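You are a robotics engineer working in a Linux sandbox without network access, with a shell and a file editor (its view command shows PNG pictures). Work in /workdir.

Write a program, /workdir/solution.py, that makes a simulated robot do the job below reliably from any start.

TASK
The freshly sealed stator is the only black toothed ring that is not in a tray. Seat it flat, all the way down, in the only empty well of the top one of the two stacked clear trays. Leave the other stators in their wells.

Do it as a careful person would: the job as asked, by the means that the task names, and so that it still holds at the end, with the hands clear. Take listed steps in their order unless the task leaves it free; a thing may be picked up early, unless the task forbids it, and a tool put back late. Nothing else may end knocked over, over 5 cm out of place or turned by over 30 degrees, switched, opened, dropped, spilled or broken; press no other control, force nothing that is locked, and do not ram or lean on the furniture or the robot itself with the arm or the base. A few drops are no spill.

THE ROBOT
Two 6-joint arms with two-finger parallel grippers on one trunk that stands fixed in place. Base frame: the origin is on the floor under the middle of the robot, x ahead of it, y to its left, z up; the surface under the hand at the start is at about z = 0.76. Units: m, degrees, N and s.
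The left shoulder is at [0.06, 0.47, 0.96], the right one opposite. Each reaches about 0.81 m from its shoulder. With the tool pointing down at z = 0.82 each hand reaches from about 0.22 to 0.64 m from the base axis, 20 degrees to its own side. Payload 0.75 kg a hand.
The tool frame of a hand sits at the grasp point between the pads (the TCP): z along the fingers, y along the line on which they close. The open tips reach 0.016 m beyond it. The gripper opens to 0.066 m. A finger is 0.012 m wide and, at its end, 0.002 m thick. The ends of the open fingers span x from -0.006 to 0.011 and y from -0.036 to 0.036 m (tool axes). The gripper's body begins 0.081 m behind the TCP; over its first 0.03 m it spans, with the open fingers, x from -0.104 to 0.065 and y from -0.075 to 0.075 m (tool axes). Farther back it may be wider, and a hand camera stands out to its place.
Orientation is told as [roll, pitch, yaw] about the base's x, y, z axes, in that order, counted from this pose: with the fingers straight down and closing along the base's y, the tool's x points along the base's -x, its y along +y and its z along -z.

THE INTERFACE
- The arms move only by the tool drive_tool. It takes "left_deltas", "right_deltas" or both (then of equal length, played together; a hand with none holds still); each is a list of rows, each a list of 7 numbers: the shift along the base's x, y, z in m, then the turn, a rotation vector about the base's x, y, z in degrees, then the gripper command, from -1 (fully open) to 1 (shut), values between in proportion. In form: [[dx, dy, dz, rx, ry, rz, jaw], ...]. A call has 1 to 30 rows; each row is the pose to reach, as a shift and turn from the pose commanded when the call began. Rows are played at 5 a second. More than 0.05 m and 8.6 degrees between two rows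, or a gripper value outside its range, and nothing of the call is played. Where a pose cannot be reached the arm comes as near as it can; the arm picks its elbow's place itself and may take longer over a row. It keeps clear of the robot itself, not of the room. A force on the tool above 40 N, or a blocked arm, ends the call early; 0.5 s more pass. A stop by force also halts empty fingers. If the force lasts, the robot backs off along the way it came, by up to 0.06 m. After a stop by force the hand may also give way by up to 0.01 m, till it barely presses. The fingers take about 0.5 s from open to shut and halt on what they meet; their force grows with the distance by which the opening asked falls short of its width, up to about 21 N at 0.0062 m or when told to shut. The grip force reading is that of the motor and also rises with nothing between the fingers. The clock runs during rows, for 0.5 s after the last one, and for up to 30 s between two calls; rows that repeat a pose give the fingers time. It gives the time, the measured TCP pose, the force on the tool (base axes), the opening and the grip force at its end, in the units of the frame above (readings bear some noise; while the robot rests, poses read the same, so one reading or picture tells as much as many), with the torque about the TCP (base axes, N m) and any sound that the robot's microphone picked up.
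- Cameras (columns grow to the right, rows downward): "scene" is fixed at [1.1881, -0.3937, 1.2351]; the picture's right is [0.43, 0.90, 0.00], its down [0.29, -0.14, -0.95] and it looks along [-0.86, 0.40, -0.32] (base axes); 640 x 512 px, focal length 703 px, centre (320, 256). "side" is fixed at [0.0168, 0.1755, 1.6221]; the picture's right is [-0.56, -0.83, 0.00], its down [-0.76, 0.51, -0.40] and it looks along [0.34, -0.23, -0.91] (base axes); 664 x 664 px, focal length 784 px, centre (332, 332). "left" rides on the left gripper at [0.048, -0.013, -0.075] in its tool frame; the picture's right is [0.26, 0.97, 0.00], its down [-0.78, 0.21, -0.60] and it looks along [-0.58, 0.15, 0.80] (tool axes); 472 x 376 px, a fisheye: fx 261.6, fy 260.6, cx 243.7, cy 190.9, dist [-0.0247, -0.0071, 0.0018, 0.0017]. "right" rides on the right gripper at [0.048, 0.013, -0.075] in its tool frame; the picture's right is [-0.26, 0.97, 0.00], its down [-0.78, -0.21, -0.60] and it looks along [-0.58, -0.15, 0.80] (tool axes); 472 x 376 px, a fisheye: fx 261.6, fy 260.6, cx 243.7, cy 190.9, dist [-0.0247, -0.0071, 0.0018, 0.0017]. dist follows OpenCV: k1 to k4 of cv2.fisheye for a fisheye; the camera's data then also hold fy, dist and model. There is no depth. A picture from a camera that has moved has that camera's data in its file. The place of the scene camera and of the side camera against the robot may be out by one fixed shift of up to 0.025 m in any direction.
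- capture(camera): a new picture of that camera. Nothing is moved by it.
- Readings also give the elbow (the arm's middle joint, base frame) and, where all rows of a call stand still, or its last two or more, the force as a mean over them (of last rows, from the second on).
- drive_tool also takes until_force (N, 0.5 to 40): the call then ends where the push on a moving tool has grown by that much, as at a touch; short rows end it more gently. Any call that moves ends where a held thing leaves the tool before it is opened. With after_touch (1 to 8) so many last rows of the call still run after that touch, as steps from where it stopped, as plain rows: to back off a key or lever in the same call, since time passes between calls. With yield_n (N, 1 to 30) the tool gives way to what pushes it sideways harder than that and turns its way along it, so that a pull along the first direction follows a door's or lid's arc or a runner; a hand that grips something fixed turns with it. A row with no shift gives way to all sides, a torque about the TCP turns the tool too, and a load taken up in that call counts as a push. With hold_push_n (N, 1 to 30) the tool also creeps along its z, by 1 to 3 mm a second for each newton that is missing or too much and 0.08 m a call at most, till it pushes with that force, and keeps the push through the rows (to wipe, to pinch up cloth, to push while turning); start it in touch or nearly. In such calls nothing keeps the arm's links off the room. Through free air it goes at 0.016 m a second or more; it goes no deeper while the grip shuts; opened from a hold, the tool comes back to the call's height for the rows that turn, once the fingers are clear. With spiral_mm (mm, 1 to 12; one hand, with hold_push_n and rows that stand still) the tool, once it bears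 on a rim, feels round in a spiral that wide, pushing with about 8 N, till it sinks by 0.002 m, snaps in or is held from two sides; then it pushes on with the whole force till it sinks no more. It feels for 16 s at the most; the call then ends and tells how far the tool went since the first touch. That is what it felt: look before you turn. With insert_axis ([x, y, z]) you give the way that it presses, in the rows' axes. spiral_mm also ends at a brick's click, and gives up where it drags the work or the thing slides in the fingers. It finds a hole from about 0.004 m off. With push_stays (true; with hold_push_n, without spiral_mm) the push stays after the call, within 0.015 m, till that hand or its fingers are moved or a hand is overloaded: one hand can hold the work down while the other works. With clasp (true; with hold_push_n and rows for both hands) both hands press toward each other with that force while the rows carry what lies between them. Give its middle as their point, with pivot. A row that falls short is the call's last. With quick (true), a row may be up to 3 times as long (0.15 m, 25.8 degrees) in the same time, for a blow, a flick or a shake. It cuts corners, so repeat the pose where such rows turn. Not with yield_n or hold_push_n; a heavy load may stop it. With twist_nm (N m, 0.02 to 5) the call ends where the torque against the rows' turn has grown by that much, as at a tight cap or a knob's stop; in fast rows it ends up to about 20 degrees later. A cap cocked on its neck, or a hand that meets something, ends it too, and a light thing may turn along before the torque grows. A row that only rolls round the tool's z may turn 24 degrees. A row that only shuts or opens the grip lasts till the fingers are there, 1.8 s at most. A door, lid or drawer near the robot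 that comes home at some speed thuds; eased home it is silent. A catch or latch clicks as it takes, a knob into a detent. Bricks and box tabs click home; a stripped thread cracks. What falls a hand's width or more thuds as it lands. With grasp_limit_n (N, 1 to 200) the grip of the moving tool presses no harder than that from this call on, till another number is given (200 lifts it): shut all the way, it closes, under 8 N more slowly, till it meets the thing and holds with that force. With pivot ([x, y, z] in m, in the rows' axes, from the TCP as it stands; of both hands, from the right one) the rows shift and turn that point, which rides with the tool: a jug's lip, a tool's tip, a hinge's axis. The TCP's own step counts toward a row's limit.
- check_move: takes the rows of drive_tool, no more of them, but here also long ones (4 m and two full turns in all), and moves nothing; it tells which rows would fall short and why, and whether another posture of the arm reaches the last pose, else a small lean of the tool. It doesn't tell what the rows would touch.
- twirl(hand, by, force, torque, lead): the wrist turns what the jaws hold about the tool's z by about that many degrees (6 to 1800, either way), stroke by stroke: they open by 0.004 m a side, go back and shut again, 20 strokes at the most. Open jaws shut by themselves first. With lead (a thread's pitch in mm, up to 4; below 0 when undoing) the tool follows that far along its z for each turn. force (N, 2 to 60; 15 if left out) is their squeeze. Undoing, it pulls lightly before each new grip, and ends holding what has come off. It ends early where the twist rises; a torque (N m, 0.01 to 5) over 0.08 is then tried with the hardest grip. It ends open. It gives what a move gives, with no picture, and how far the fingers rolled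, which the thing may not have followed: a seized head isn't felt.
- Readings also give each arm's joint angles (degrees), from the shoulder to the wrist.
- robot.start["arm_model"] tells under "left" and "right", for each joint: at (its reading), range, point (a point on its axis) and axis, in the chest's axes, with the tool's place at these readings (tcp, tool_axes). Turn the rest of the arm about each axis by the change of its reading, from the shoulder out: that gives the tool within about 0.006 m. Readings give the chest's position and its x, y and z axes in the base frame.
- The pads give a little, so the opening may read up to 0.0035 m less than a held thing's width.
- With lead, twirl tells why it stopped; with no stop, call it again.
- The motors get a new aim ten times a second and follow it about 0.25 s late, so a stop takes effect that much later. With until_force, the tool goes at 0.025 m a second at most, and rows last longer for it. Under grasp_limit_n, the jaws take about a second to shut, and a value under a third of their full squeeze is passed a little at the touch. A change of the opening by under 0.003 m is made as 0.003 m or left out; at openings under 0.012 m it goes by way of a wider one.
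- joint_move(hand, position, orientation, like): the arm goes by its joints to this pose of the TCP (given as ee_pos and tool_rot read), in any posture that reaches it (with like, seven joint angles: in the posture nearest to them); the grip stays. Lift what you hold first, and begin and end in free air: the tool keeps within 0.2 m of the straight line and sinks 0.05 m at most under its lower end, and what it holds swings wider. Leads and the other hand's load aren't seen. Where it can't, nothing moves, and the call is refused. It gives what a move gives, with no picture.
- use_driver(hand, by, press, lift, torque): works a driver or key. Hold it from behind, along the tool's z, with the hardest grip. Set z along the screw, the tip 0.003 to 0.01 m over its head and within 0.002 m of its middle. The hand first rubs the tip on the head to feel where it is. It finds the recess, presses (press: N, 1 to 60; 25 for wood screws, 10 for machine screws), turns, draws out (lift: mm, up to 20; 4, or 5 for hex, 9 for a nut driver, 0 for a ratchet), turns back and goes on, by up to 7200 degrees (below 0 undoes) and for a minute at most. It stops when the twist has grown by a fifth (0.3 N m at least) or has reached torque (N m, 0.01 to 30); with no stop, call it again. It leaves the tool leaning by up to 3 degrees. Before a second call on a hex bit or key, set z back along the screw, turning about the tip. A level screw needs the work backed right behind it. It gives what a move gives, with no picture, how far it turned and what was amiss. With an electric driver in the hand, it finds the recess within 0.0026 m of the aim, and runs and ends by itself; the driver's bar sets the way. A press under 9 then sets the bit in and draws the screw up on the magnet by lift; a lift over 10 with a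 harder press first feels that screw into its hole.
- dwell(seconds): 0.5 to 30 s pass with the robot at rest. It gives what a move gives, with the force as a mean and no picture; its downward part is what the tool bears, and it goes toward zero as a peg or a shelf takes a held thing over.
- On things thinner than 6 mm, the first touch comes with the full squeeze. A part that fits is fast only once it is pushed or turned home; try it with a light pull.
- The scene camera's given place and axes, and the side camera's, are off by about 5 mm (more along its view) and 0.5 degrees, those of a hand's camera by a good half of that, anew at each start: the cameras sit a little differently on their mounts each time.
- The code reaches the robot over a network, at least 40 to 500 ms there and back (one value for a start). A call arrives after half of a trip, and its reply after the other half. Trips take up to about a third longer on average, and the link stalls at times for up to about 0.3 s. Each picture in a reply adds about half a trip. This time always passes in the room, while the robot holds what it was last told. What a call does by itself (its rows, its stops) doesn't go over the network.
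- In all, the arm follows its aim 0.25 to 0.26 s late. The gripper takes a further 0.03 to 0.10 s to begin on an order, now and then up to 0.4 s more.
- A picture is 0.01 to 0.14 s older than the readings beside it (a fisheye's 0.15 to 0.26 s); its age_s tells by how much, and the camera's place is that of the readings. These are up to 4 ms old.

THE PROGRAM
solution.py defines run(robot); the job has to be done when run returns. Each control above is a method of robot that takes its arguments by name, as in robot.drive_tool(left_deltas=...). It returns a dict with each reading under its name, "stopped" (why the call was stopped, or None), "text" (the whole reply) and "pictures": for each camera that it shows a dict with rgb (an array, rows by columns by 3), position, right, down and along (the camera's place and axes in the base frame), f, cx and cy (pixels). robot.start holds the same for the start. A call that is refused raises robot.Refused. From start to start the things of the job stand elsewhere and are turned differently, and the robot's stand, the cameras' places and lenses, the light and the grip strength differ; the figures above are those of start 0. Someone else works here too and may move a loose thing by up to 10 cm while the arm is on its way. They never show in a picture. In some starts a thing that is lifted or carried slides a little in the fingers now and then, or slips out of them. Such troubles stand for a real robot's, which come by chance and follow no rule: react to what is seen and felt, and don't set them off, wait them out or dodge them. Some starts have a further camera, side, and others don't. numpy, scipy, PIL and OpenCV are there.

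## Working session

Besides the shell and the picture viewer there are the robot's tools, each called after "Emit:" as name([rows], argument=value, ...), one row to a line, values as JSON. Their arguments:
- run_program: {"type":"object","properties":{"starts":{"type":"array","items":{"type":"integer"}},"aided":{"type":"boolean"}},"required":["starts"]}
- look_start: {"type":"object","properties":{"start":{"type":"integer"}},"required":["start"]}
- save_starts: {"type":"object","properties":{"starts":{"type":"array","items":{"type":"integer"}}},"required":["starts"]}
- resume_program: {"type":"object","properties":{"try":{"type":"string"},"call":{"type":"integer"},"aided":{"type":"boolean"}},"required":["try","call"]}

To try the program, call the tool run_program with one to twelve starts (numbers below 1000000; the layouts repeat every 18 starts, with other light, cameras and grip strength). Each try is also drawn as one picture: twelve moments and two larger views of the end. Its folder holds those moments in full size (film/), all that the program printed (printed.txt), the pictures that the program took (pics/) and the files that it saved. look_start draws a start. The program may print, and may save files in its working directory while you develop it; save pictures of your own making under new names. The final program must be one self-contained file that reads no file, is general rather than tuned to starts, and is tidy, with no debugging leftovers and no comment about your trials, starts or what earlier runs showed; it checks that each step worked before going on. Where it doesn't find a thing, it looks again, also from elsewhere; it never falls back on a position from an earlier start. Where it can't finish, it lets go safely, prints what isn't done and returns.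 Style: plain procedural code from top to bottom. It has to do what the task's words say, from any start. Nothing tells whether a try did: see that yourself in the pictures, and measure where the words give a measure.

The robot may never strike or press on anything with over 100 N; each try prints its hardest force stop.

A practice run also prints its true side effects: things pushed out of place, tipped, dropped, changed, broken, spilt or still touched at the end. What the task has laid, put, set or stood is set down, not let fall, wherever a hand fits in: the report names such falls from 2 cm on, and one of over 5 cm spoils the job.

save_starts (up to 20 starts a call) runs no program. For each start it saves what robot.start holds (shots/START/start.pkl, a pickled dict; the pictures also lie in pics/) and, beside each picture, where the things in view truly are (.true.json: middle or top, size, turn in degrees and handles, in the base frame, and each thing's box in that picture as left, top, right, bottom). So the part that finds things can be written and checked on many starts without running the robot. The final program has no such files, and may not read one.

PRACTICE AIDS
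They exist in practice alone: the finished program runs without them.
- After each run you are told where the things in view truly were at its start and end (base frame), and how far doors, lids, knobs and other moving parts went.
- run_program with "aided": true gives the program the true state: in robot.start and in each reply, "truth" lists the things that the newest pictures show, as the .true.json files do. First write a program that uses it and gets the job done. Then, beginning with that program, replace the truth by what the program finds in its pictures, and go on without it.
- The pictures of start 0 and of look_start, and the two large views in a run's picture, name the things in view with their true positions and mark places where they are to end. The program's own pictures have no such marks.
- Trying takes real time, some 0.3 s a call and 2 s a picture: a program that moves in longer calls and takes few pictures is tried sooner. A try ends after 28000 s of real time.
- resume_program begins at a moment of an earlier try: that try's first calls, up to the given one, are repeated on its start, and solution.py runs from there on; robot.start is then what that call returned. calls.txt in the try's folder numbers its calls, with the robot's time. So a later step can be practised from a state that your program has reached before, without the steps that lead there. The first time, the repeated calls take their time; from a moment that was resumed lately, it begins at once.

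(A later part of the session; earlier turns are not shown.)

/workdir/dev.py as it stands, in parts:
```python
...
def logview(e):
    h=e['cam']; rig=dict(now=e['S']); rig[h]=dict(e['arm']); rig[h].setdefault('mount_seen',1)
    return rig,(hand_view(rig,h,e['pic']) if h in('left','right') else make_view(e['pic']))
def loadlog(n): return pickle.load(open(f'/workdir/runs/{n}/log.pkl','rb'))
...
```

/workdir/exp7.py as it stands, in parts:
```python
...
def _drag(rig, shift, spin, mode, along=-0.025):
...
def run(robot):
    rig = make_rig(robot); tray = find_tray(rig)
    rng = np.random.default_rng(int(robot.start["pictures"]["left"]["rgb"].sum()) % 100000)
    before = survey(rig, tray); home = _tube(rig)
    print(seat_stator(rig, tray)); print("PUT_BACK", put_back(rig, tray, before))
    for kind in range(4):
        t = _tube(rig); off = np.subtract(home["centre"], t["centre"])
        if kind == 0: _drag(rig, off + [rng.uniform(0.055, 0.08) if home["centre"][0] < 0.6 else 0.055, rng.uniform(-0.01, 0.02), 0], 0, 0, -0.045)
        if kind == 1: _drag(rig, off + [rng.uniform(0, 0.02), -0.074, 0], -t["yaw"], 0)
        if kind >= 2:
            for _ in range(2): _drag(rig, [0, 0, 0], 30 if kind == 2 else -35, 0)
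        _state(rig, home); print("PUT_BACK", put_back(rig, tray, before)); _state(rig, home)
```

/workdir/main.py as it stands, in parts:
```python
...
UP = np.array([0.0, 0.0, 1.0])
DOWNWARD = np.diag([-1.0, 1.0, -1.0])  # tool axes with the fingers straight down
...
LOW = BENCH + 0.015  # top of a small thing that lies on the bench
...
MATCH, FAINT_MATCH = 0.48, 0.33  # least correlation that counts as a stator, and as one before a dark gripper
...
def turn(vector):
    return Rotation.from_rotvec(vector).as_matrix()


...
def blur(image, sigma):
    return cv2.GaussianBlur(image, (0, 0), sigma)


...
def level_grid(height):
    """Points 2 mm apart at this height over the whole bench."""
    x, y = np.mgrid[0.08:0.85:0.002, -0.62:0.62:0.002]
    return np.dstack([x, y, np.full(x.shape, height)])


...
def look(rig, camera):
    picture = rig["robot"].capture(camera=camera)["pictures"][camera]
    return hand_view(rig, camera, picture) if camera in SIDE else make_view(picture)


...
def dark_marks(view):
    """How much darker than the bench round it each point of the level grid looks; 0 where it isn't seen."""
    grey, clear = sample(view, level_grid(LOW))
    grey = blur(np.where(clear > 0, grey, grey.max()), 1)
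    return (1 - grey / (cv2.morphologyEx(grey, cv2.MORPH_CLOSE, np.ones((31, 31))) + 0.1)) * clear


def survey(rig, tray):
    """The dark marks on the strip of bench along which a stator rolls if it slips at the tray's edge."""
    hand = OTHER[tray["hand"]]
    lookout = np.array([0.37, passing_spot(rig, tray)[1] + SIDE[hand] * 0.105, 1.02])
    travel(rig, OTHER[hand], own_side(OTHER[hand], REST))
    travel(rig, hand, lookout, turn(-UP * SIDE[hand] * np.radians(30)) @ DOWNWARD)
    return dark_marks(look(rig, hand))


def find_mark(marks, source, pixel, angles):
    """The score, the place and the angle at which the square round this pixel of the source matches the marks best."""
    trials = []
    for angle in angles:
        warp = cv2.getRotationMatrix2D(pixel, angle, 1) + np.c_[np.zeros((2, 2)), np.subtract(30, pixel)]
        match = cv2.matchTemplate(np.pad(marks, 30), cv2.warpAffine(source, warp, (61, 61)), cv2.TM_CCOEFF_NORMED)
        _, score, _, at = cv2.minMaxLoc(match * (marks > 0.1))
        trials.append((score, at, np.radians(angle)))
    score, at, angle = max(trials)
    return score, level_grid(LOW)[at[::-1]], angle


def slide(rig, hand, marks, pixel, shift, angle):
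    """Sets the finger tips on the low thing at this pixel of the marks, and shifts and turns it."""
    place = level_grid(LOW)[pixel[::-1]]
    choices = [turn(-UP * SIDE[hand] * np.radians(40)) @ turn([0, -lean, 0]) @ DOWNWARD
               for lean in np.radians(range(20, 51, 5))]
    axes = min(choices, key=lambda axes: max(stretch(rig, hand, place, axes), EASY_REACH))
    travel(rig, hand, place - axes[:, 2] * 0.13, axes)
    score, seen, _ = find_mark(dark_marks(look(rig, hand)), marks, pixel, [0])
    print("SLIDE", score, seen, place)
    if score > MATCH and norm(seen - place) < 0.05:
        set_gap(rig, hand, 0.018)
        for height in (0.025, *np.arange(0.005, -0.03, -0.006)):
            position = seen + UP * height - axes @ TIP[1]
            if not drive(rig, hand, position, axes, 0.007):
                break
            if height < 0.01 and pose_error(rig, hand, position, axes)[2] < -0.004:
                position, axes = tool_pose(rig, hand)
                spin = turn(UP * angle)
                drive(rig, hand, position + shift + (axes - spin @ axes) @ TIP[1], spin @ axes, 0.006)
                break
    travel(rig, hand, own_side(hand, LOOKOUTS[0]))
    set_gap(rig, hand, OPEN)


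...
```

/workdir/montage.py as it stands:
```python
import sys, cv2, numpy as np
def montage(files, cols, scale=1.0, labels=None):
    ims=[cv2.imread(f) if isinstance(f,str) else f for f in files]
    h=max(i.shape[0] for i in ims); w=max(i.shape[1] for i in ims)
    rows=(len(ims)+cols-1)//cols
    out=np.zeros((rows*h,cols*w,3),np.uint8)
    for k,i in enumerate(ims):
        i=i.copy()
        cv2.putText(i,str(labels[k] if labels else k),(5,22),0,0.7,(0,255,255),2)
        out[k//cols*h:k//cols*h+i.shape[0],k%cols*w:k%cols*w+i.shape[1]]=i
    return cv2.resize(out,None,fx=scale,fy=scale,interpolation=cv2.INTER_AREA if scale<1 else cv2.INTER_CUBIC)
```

```bash
cd /workdir && cat > a28.py <<'E'
from dev import *
import sys
rows=[]
for n in ('030_start153','030_start157','030_start158'):
    L=loadlog(n); I=[i for i,e in enumerate(L) if e['tag'] in('survey','slide')]
    print(n,[(i,L[i]['tag']) for i in I])
    g=[dark_marks(logview(L[i])[1]) for i in I[:1]+I[2:9]]
    rows.append(np.hstack([np.uint8(np.clip(m*400,0,255))[130:320,230:405][::-1,::-1] for m in g]))
cv2.imwrite('tmp/e2.png',np.vstack(rows))
E
python a28.py
```

```text
030_start153 [(1, 'survey'), (25, 'survey'), (32, 'survey'), (33, 'slide'), (34, 'survey'), (42, 'survey'), (43, 'slide'), (44, 'survey'), (56, 'survey'), (68, 'survey')]
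030_start157 [(1, 'survey'), (14, 'survey'), (21, 'survey'), (22, 'slide'), (23, 'survey'), (31, 'survey'), (32, 'slide'), (33, 'survey'), (34, 'slide'), (35, 'survey'), (47, 'survey'), (59, 'survey')]
030_start158 [(1, 'survey'), (15, 'survey'), (22, 'survey'), (23, 'slide'), (24, 'survey'), (32, 'survey'), (33, 'slide'), (34, 'survey'), (35, 'slide'), (36, 'survey'), (48, 'survey'), (60, 'survey')]
```

View /workdir/tmp/e2.png

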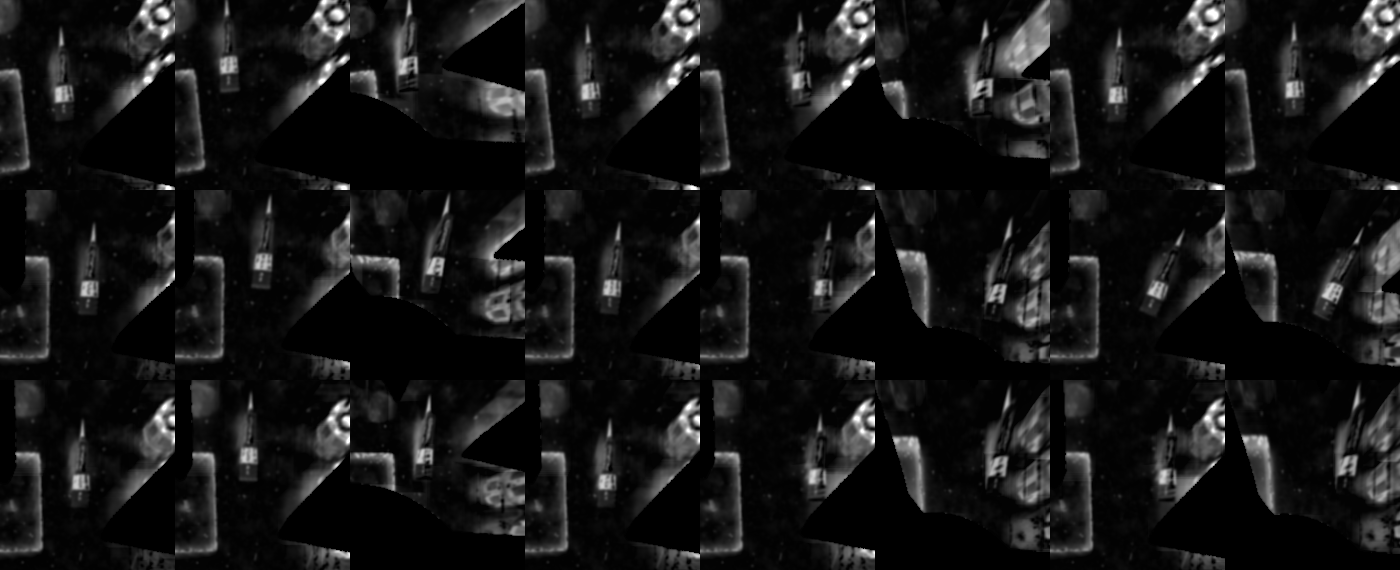

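```bash
cd /workdir && cat > a29.py <<'E'
from dev import *
import sys
def fm(marks, source, pixel, angles, reach, p, h):
    trials = []
    rows, columns = np.indices(marks.shape)
    near = np.hypot(columns - pixel[0], rows - pixel[1]) < reach / 0.002
    for angle in angles:
        warp = cv2.getRotationMatrix2D(pixel, angle, 1) + np.c_[np.zeros((2, 2)), np.subtract(h, pixel)]
        match = cv2.matchTemplate(np.pad(marks**p, h), cv2.warpAffine(source**p, warp, (2*h+1,)*2), cv2.TM_CCOEFF_NORMED)
        _, score, _, at = cv2.minMaxLoc(match * (marks > 0.1) * near)
        trials.append((score, at, np.radians(angle)))
    score, at, angle = max(trials)
    return score, level_grid(LOW)[at[::-1]], angle
for n in ('030_start153','030_start157','030_start158'):
    L=loadlog(n); I=[i for i,e in enumerate(L) if e['tag'] in('survey','slide')]
    before=dark_marks(logview(L[I[0]])[1]); grid=level_grid(LOW); y=0.04 if '153' in n else -0.01
    strip = (np.abs(grid[..., 1] - y) < 0.09) & (grid[..., 0] < 0.72) & (before > 0)
    for i in I[2:]:
        m=dark_marks(logview(L[i])[1]); t=[(t['centre'][:2],t['yaw']) for t in L[i]['truth'] if 'tube' in t['name']]
        if L[i]['tag']=='survey':
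            marks=m; _, gain, _, pixel = cv2.minMaxLoc(blur(marks * (marks - before) * strip, 6))
            if gain<0.05: continue
            R=[fm(before,marks,pixel,range(-60,61,6),0.11,p,h) for p,h in((1,30),(2,30),(2,20),(3,24))]
        else: R=[fm(m,marks,pixel,[0],0.05,p,h) for p,h in((1,30),(2,30),(2,20),(3,24))]
        print(n[-3:],i,L[i]['tag'],t,' | '.join('%.2f %s %.0f'%(s,((p-grid[pixel[::-1]])[:2]*1000).round(),np.degrees(a)) for s,p,a in R))
E
python a29.py
```

```text
153 32 survey [] 0.95 [-58. -20.] 0 | 0.95 [-58. -18.] 0 | 0.94 [-58. -18.] 0 | 0.92 [-58. -18.] 6
153 33 slide [([0.621, 0.076], -1.0)] 0.83 [ 0. -8.] 0 | 0.77 [ 0. -8.] 0 | 0.76 [-2. -6.] 0 | 0.73 [-2. -6.] 0
153 42 survey [] 0.75 [-28.  72.] 6 | 0.86 [-28.  74.] 12 | 0.93 [-26.  74.] 0 | 0.94 [-26.  74.] 0
153 43 slide [([0.583, -0.016], -1.0)] 0.67 [-18. -10.] 0 | 0.70 [-18. -10.] 0 | 0.77 [-18. -10.] 0 | 0.76 [-18. -10.] 0
153 68 survey [] 0.97 [-12.  24.] 6 | 0.98 [-12.  24.] 6 | 0.98 [-12.  24.] 6 | 0.97 [-12.  24.] 6
157 21 survey [] 0.97 [-54.  -2.] 0 | 0.97 [-54.  -2.] 0 | 0.96 [-54.  -2.] 0 | 0.95 [-54.  -2.] 0
157 22 slide [([0.616, 0.013], -2.0)] 0.92 [-8.  6.] 0 | 0.89 [-8.  4.] 0 | 0.88 [-8.  4.] 0 | 0.86 [-8.  4.] 0
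157 31 survey [] 0.74 [-2. 68.] 0 | 0.84 [-2. 68.] 0 | 0.89 [-2. 68.] 6 | 0.89 [-2. 68.] 6
157 32 slide [([0.567, -0.061], 0.0)] 0.65 [-14.   4.] 0 | 0.67 [-12.   4.] 0 | 0.75 [-12.   4.] 0 | 0.71 [-12.   2.] 0
157 33 survey [] 0.96 [ 2. 36.] 18 | 0.97 [ 2. 36.] 18 | 0.97 [ 2. 36.] 18 | 0.95 [ 2. 36.] 18
157 34 slide [([0.559, -0.041], -20.0)] 0.94 [-4.  0.] 0 | 0.94 [-4.  0.] 0 | 0.93 [-4.  0.] 0 | 0.92 [-4.  0.] 0
158 22 survey [] 0.96 [-54. -14.] 0 | 0.95 [-54. -12.] 0 | 0.94 [-54. -12.] 6 | 0.93 [-54. -12.] 6
158 23 slide [([0.618, 0.022], -1.0)] 0.84 [ 0. -2.] 0 | 0.82 [ 0. -2.] 0 | 0.86 [0. 0.] 0 | 0.83 [ 0. -2.] 0
158 32 survey [] 0.71 [-10.  72.] 0 | 0.82 [-10.  72.] 0 | 0.87 [-10.  72.] 0 | 0.90 [-10.  72.] 0
158 33 slide [([0.574, -0.069], -1.0)] 0.57 [18. -8.] 0 | 0.67 [ 18. -10.] 0 | 0.75 [ 20. -10.] 0 | 0.74 [ 18. -10.] 0
158 34 survey [] 0.66 [-10.  72.] 0 | 0.76 [-10.  72.] 0 | 0.86 [-10.  72.] 6 | 0.87 [-10.  74.] 6
158 35 slide [([0.574, -0.069], -1.0)] 0.61 [ 20. -10.] 0 | 0.66 [20. -8.] 0 | 0.74 [20. -8.] 0 | 0.73 [ 22. -10.] 0
158 36 survey [] 0.69 [-20.  72.] 6 | 0.82 [-20.  72.] 6 | 0.91 [-20.  72.] 6 | 0.92 [-20.  72.] 6
158 48 survey [] 0.67 [-18.  70.] 0 | 0.80 [-18.  70.] 6 | 0.91 [-18.  70.] 6 | 0.92 [-18.  70.] 6
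158 60 survey [] 0.69 [-22.  70.] 0 | 0.82 [-22.  70.] 0 | 0.92 [-22.  70.] 0 | 0.92 [-22.  70.] 6
```

```bash
cd /workdir && python - <<'E'
s=open('main.py').read()
def rep(a,b):
    global s
    assert s.count(a)==1,a
    s=s.replace(a,b)
rep('''    """How much darker than the bench round it each point of the level grid looks; 0 where it isn't seen."""''','''    """How much darker than the bench each point of the level grid looks, squared to play shadows down; 0 if unseen."""''')
rep("np.ones((31, 31))) + 0.1)) * clear","np.ones((31, 31))) + 0.1)) ** 2 * clear")
rep("np.radians(30)) @ DOWNWARD)\n    return dark_marks","np.radians(42)) @ DOWNWARD)\n    return dark_marks")
a=s.index("def find_mark("); b=s.index("def slide(")
s=s[:a]+'''def find_mark(marks, source, pixel, reach, angles):
    """How well the square round this pixel of the source matches the marks within reach, and at what shift and turn."""
    grid, trials = level_grid(LOW), []
    shifts = grid - grid[pixel[::-1]]
    for angle in angles:
        warp = cv2.getRotationMatrix2D(pixel, angle, 1) + np.c_[np.zeros((2, 2)), np.subtract(20, pixel)]
        match = cv2.matchTemplate(np.pad(marks, 20), cv2.warpAffine(source, warp, (41, 41)), cv2.TM_CCOEFF_NORMED)
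        _, score, _, at = cv2.minMaxLoc(match * (marks > 0.02) * (norm(shifts, axis=2) < reach))
        trials.append((score, shifts[at[::-1]], np.radians(angle)))
    return max(trials, key=lambda trial: trial[0])


'''+s[b:]
rep('''    score, seen, _ = find_mark(dark_marks(look(rig, hand)), marks, pixel, [0])
    print("SLIDE", score, seen, place)
    if score > MATCH and norm(seen - place) < 0.05:
''','''    score, offset, _ = find_mark(dark_marks(look(rig, hand)), marks, pixel, 0.05, [0])
    print("SLIDE", score, offset, place)
    if score > 0.6:
''')
rep("position = seen + UP * height","position = place + offset + UP * height")
rep('''blur(marks * (marks - before) * strip, 6))
        score, home, angle = find_mark(before, marks, pixel, range(-90, 91, 6))
        shift = home - grid[pixel[::-1]]
        print("PUT %.3f %.2f" % (gain, score), home, shift, np.degrees(angle))
        if gain < 0.02 or score < 0.7 or''','''blur((marks - before) * strip, 6))
        score, shift, angle = find_mark(before, marks, pixel, 0.12, range(-60, 61, 6))
        print("PUT %.3f %.2f" % (gain, score), grid[pixel[::-1]], shift, np.degrees(angle))
        if gain < 0.03 or score < 0.75 or''')
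open('main.py','w').write(s)
s=open('exp7.py').read()
s=s.replace("for kind in range(4):","for kind in range(3):")
s=s.replace("            for _ in range(2): _drag(rig, [0, 0, 0], 30 if kind == 2 else -35, 0)","            _drag(rig, off + [0, -0.03, 0], 0, 0); _drag(rig, [0.0, 0.05, 0], -25, 0, -0.065)")
open('exp7.py','w').write(s)
E
cat main.py exp7.py trace.py > solution.py
```

```text
(no output)
```

Emit:
run_program(starts=[158,159,163], aided=true)

```text
start 158: the program ran to its end; ended at 180 s after 132 calls; force stops 0; side effects: none; picture: runs/031_start158/film.png
truly, at the start (base frame, m): sealed stator middle [0.271, 0.056, 0.773], turned 83.0 degrees; upper tray empty well top [0.4, -0.154, 0.789], turned -90.0 degrees; nozzle cap middle [0.47, 0.15, 0.784], turned -90.0 degrees; bare stator middle [0.29, -0.154, 0.802], turned -90.0 degrees; drip pan middle [0.478, 0.21, 0.768], turned -89.0 degrees; grooved block middle [0.27, 0.25, 0.765], turned -90.0 degrees; bare stator middle [0.4, -0.273, 0.802], turned -90.0 degrees; sealant tube middle [0.562, 0.01, 0.77], turned 0.0 degrees; bare stator middle [0.29, -0.275, 0.802], turned -90.0 degrees; bare stator middle [0.288, -0.156, 0.774], turned -109.0 degrees; upper stator tray middle [0.454, -0.275, 0.805], turned -90.0 degrees; bare stator middle [0.51, -0.155, 0.802], turned 160.0 degrees; bare stator middle [0.508, -0.276, 0.802], turned -165.0 degrees; lower stator tray middle [0.453, -0.276, 0.778], turned -90.0 degrees; bare stator middle [0.4, -0.393, 0.802], turned -90.0 degrees; bare stator middle [0.29, -0.393, 0.802], turned -90.0 degrees
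truly, at the end (base frame, m): sealed stator middle [0.399, -0.156, 0.802], turned 13.0 degrees; upper tray empty well top [0.397, -0.157, 0.789], turned -89.0 degrees; nozzle cap middle [0.47, 0.15, 0.784], turned -90.0 degrees; sealant tube middle [0.553, 0.002, 0.77], turned -20.0 degrees; bare stator middle [0.289, -0.279, 0.802], turned -89.0 degrees; drip pan middle [0.478, 0.21, 0.768], turned -89.0 degrees; bare stator middle [0.29, -0.396, 0.802], turned -89.0 degrees; bare stator middle [0.399, -0.275, 0.802], turned -89.0 degrees; bare stator middle [0.289, -0.396, 0.774], turned 165.0 degrees; bare stator middle [0.287, -0.157, 0.802], turned -89.0 degrees; bare stator middle [0.4, -0.395, 0.802], turned -89.0 degrees; wash beaker middle [0.7, 0.12, 0.807], turned -90.0 degrees; bare stator middle [0.508, -0.156, 0.802], turned 161.0 degrees; upper stator tray middle [0.453, -0.277, 0.805], turned -89.0 degrees; bare stator middle [0.288, -0.156, 0.774], turned -109.0 degrees; bare stator middle [0.399, -0.396, 0.774], turned -144.0 degrees
truly, parts that move: test button slides from 0 (shut) to 4 (open) mm: -0 at the start, -0 to -0 on the way, -0 at the end
  is_seated -> True off [ 3.4  0.9 -3.4]
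None
PUT 0.019 0.95 [ 0.17  -0.046  0.775] [-0.002 -0.004  0.   ] 0.0
PUT_BACK True
TUBE off [0. 0.] yaw 0.0 tilt 84
PUT 0.009 0.99 [0.51  0.044 0.775] [ 0.    -0.002  0.   ] 6.000000000000001
PUT_BACK True
TUBE off [0. 0.] yaw 0.0 tilt 84
TUBE off [0. 0.] yaw 0.0 tilt 84
PUT 0.012 0.99 [0.512 0.046 0.775] [ 0.002 -0.002  0.   ] 0.0
PUT_BACK True
TUBE off [0. 0.] yaw 0.0 tilt 84
TUBE off [-9. -8.] yaw -20.0 tilt 84
PUT 0.034 0.93 [0.5   0.042 0.775] [ 0.004 -0.008  0.   ] 18.0
PUT_BACK True
TUBE off [-9. -8.] yaw -20.0 tilt 84
cpu 23 s

start 159: the program ran to its end; ended at 623 s after 396 calls; force stops 2, the hardest at 40 N; side effects: none; picture: runs/031_start159/film.png
truly, at the start (base frame, m): sealed stator middle [0.251, 0.13, 0.773], turned 118.0 degrees; upper tray empty well top [0.4, -0.054, 0.789], turned -90.0 degrees; bare stator middle [0.29, -0.054, 0.802], turned -90.0 degrees; bare stator middle [0.29, -0.175, 0.802], turned -90.0 degrees; bare stator middle [0.288, -0.056, 0.774], turned -109.0 degrees; bare stator middle [0.4, -0.173, 0.802], turned -90.0 degrees; nozzle cap middle [0.47, 0.25, 0.784], turned -90.0 degrees; upper stator tray middle [0.454, -0.175, 0.805], turned -90.0 degrees; bare stator middle [0.29, -0.293, 0.802], turned -90.0 degrees; grooved block middle [0.27, 0.35, 0.765], turned -90.0 degrees; lower stator tray middle [0.453, -0.176, 0.778], turned -90.0 degrees; bare stator middle [0.4, -0.293, 0.802], turned -90.0 degrees; bare stator middle [0.289, -0.296, 0.774], turned 165.0 degrees; bare stator middle [0.51, -0.055, 0.802], turned 160.0 degrees; bare stator middle [0.508, -0.176, 0.802], turned -165.0 degrees; drip pan middle [0.478, 0.31, 0.768], turned -89.0 degrees
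truly, at the end (base frame, m): sealed stator middle [0.402, -0.054, 0.802], turned -124.0 degrees; upper tray empty well top [0.398, -0.055, 0.789], turned -90.0 degrees; sealant tube middle [0.565, 0.101, 0.77], turned -15.0 degrees; bare stator middle [0.29, -0.294, 0.802], turned -90.0 degrees; nozzle cap middle [0.47, 0.25, 0.784], turned -90.0 degrees; bare stator middle [0.289, -0.296, 0.774], turned 165.0 degrees; bare stator middle [0.289, -0.176, 0.802], turned -90.0 degrees; bare stator middle [0.4, -0.294, 0.802], turned -90.0 degrees; drip pan middle [0.478, 0.31, 0.768], turned -89.0 degrees; bare stator middle [0.509, -0.055, 0.802], turned 160.0 degrees; wash beaker middle [0.7, 0.22, 0.807], turned -90.0 degrees; bare stator middle [0.399, -0.296, 0.774], turned -144.0 degrees; bare stator middle [0.399, -0.173, 0.802], turned -90.0 degrees; bare stator middle [0.508, -0.055, 0.774], turned -7.0 degrees; bare stator middle [0.619, -0.055, 0.802], turned -70.0 degrees; bare stator middle [0.618, -0.055, 0.774], turned 44.0 degrees
83] F [4.1, 9.8, 2.5]: stopped in row 6 (right hand): the held thing left the tool; the commanded 
STOP t110 in drive/move at [0.3537, -0.0287, 0.8844] F [4.9, 5.9, 1.9]: stopped in row 10 (right hand): the held thing left the tool; the commanded
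  turn_over -> [left, held([  3.9 -25.4  12.7] n[-2.7  2.1])] 
  turn_over -> [right, held([  5.3 -26.4  14.6] n[-3.5  2.7])] 
STOP-SHORT t279 right hand out of reach, approached as far as the arm can: row 21 (row 21: the arm is stretched; short by 0.016 m and 6.0 degrees)
STOP t285 in drive/lower at [0.2649, 0.0834, 0.8304] F [-3.8, -7.4, -2.1]: stopped in row 6 (right hand): the force on the tool passed its limit at 40
STOP t286 in set_gap/seat_stator at [0.2624, 0.078, 0.8155] F [-2.9, -8.0, 0.4]: stopped in row 1 (right hand): the force on the tool passed its limit
STOP-SHORT t289 right hand out of reach, approached as far as the arm can: row 2 (row 2: the arm is stretched; short by 0.012 m and 1.0 degrees)
STOP-SHORT t290 right hand out of reach, approached as far as the arm can: row 2 (row 2: the arm is stretched; short by 0.006 m and 1.0 degrees)
STOP-SHORT t291 right hand out of reach, approached as far as the arm can: row 2 (row 2: the arm is stretched; short by 0.013 m and 1.0 degrees)
STOP t323 in drive/move at [0.2594, 0.0947, 0.8743] F [3.6, 9.9, 2.4]: stopped in row 8 (right hand): the held thing left the tool; the commanded 
  turn_over -> [right, None] 
  turn_over -> [right, held([  6.2 -25.2  12.3] n[-20.1  -0.1])] 
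  is_seated -> True off [ 5.9  1.8 -4.3]
None
PUT 0.012 0.93 [0.178 0.078 0.775] [ 0.    -0.002  0.   ] 0.0
PUT_BACK True
TUBE off [63. 16.] yaw -1.0 tilt 84
PUT 0.082 0.95 [0.568 0.13  0.775] [-0.058 -0.016  0.   ] 0.0
SLIDE 0.9536331295967102 [0.014 0.008 0.   ] [0.568 0.13  0.775]
PUT 0.016 0.99 [0.526 0.114 0.775] [-0.004  0.     0.   ] 0.0
PUT_BACK True
TUBE off [ 4. -1.] yaw -2.0 tilt 84
TUBE off [ -1. -71.] yaw 0.0 tilt 84
PUT 0.103 0.92 [0.51  0.046 0.775] [0.    0.068 0.   ] 0.0
SLIDE 0.9538919925689697 [0.008 0.008 0.   ] [0.51  0.046 0.775]
PUT 0.013 0.87 [0.138 0.032 0.775] [ 0.004 -0.008  0.   ] 6.000000000000001
PUT_BACK True
TUBE off [ 0. -4.] yaw -2.0 tilt 84
TUBE off [-4.  1.] yaw -26.0 tilt 84
PUT 0.054 0.91 [0.506 0.136 0.775] [-0.002 -0.016  0.   ] 24.000000000000004
SLIDE 0.982438862323761 [0.01  0.008 0.   ] [0.506 0.136 0.775]
PUT 0.027 0.97 [0.526 0.104 0.775] [-0.004  0.004  0.   ] 12.000000000000002
PUT_BACK True
TUBE off [ 3. -9.] yaw -15.0 tilt 84
cpu 69 s

start 163: the program ran to its end; ended at 296 s after 214 calls; force stops 0; side effects: none; picture: runs/031_start163/film.png
truly, at the start (base frame, m): sealed stator middle [0.294, 0.05, 0.773], turned 56.0 degrees; upper tray empty well top [0.45, -0.104, 0.789], turned -90.0 degrees; bare stator middle [0.34, -0.104, 0.802], turned -90.0 degrees; bare stator middle [0.34, -0.225, 0.802], turned -90.0 degrees; bare stator middle [0.338, -0.106, 0.774], turned -109.0 degrees; bare stator middle [0.45, -0.223, 0.802], turned -90.0 degrees; bare stator middle [0.34, -0.343, 0.802], turned -90.0 degrees; upper stator tray middle [0.504, -0.225, 0.805], turned -90.0 degrees; nozzle cap middle [0.52, 0.2, 0.784], turned -90.0 degrees; bare stator middle [0.339, -0.346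, 0.774], turned 165.0 degrees; lower stator tray middle [0.503, -0.226, 0.778], turned -90.0 degrees; bare stator middle [0.45, -0.343, 0.802], turned -90.0 degrees; grooved block middle [0.32, 0.3, 0.765], turned -90.0 degrees; bare stator middle [0.56, -0.105, 0.802], turned 160.0 degrees; bare stator middle [0.558, -0.226, 0.802], turned -165.0 degrees; bare stator middle [0.449, -0.346, 0.774], turned -144.0 degrees
truly, at the end (base frame, m): sealed stator middle [0.454, -0.104, 0.802], turned -33.0 degrees; upper tray empty well top [0.449, -0.105, 0.789], turned -90.0 degrees; nozzle cap middle [0.52, 0.2, 0.784], turned -90.0 degrees; sealant tube middle [0.609, 0.068, 0.77], turned 1.0 degrees; drip pan middle [0.528, 0.26, 0.768], turned -89.0 degrees; bare stator middle [0.34, -0.344, 0.802], turned -90.0 degrees; bare stator middle [0.34, -0.226, 0.802], turned -90.0 degrees; bare stator middle [0.339, -0.346, 0.774], turned 165.0 degrees; wash beaker middle [0.75, 0.17, 0.807], turned -90.0 degrees; bare stator middle [0.56, -0.105, 0.802], turned 160.0 degrees; bare stator middle [0.45, -0.343, 0.802], turned -90.0 degrees; bare stator middle [0.45, -0.223, 0.802], turned -90.0 degrees; bare stator middle [0.34, -0.104, 0.802], turned -90.0 degrees; bare stator middle [0.558, -0.105, 0.774], turned -7.0 degrees; grooved block middle [0.32, 0.3, 0.765], turned -90.0 degrees; parts brush middle [0.72, 0.3, 0.777], turned -82.0 degrees
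n: row 1 (row 1: joint 4, 6 at its end (1 is at the shoulder); short by 0.01 m 
STOP-SHORT t266 left hand out of reach, approached as far as the arm can: row 1 (row 1: joint 4, 6 at its end (1 is at the shoulder); short by 0.005 m
STOP-SHORT t267 left hand out of reach, approached as far as the arm can: row 3 (row 3: joint 4, 6 at its end (1 is at the shoulder); short by 0.011 m
STOP-SHORT t268 left hand out of reach, approached as far as the arm can: row 2 (row 2: joint 4, 6 at its end (1 is at the shoulder); short by 0.02 m 
STOP-SHORT t269 left hand out of reach, approached as far as the arm can: row 1 (row 1: joint 4, 6 at its end (1 is at the shoulder); short by 0.01 m 
STOP-SHORT t273 left hand out of reach, approached as far as the arm can: row 5 (row 5: joint 4, 6 at its end (1 is at the shoulder); short by 0.012 m
STOP-SHORT t274 left hand out of reach, approached as far as the arm can: row 2 (row 2: joint 4, 6 at its end (1 is at the shoulder); short by 0.012 m
STOP-SHORT t275 left hand out of reach, approached as far as the arm can: row 1 (row 1: joint 4, 6 at its end (1 is at the shoulder); short by 0.009 m
STOP-SHORT t277 left hand out of reach, approached as far as the arm can: row 3 (row 3: joint 4, 6 at its end (1 is at the shoulder); short by 0.006 m
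STOP-SHORT t278 left hand out of reach, approached as far as the arm can: row 1 (row 1: joint 4, 6 at its end (1 is at the shoulder); short by 0.009 m
STOP-SHORT t282 left hand out of reach, approached as far as the arm can: row 1 (row 1: joint 4, 6 at its end (1 is at the shoulder); short by 0.019 m
STOP-SHORT t286 left hand out of reach, approached as far as the arm can: row 3 (row 3: joint 4, 6 at its end (1 is at the shoulder); short by 0.011 m
STOP-SHORT t289 left hand out of reach, approached as far as the arm can: row 1 (row 1: joint 4, 6 at its end (1 is at the shoulder); short by 0.009 m
TUBE off [-3.  8.] yaw 1.0 tilt 84
STOP-SHORT t291 left hand out of reach, approached as far as the arm can: row 7 (row 7: joint 4 at its end (1 is at the shoulder); short by 0.016 m an
STOP-SHORT t292 left hand out of reach, approached as far as the arm can: row 2 (row 2: joint 4 at its end (1 is at the shoulder); short by 0.009 m an
STOP-SHORT t293 left hand out of reach, approached as far as the arm can: row 1 (row 1: joint 4 at its end (1 is at the shoulder); short by 0.004 m an
PUT 0.028 0.99 [0.598 0.072 0.775] [-0.008  0.     0.   ] 0.0
PUT_BACK True
TUBE off [-3.  8.] yaw 1.0 tilt 84
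cpu 24 s
```

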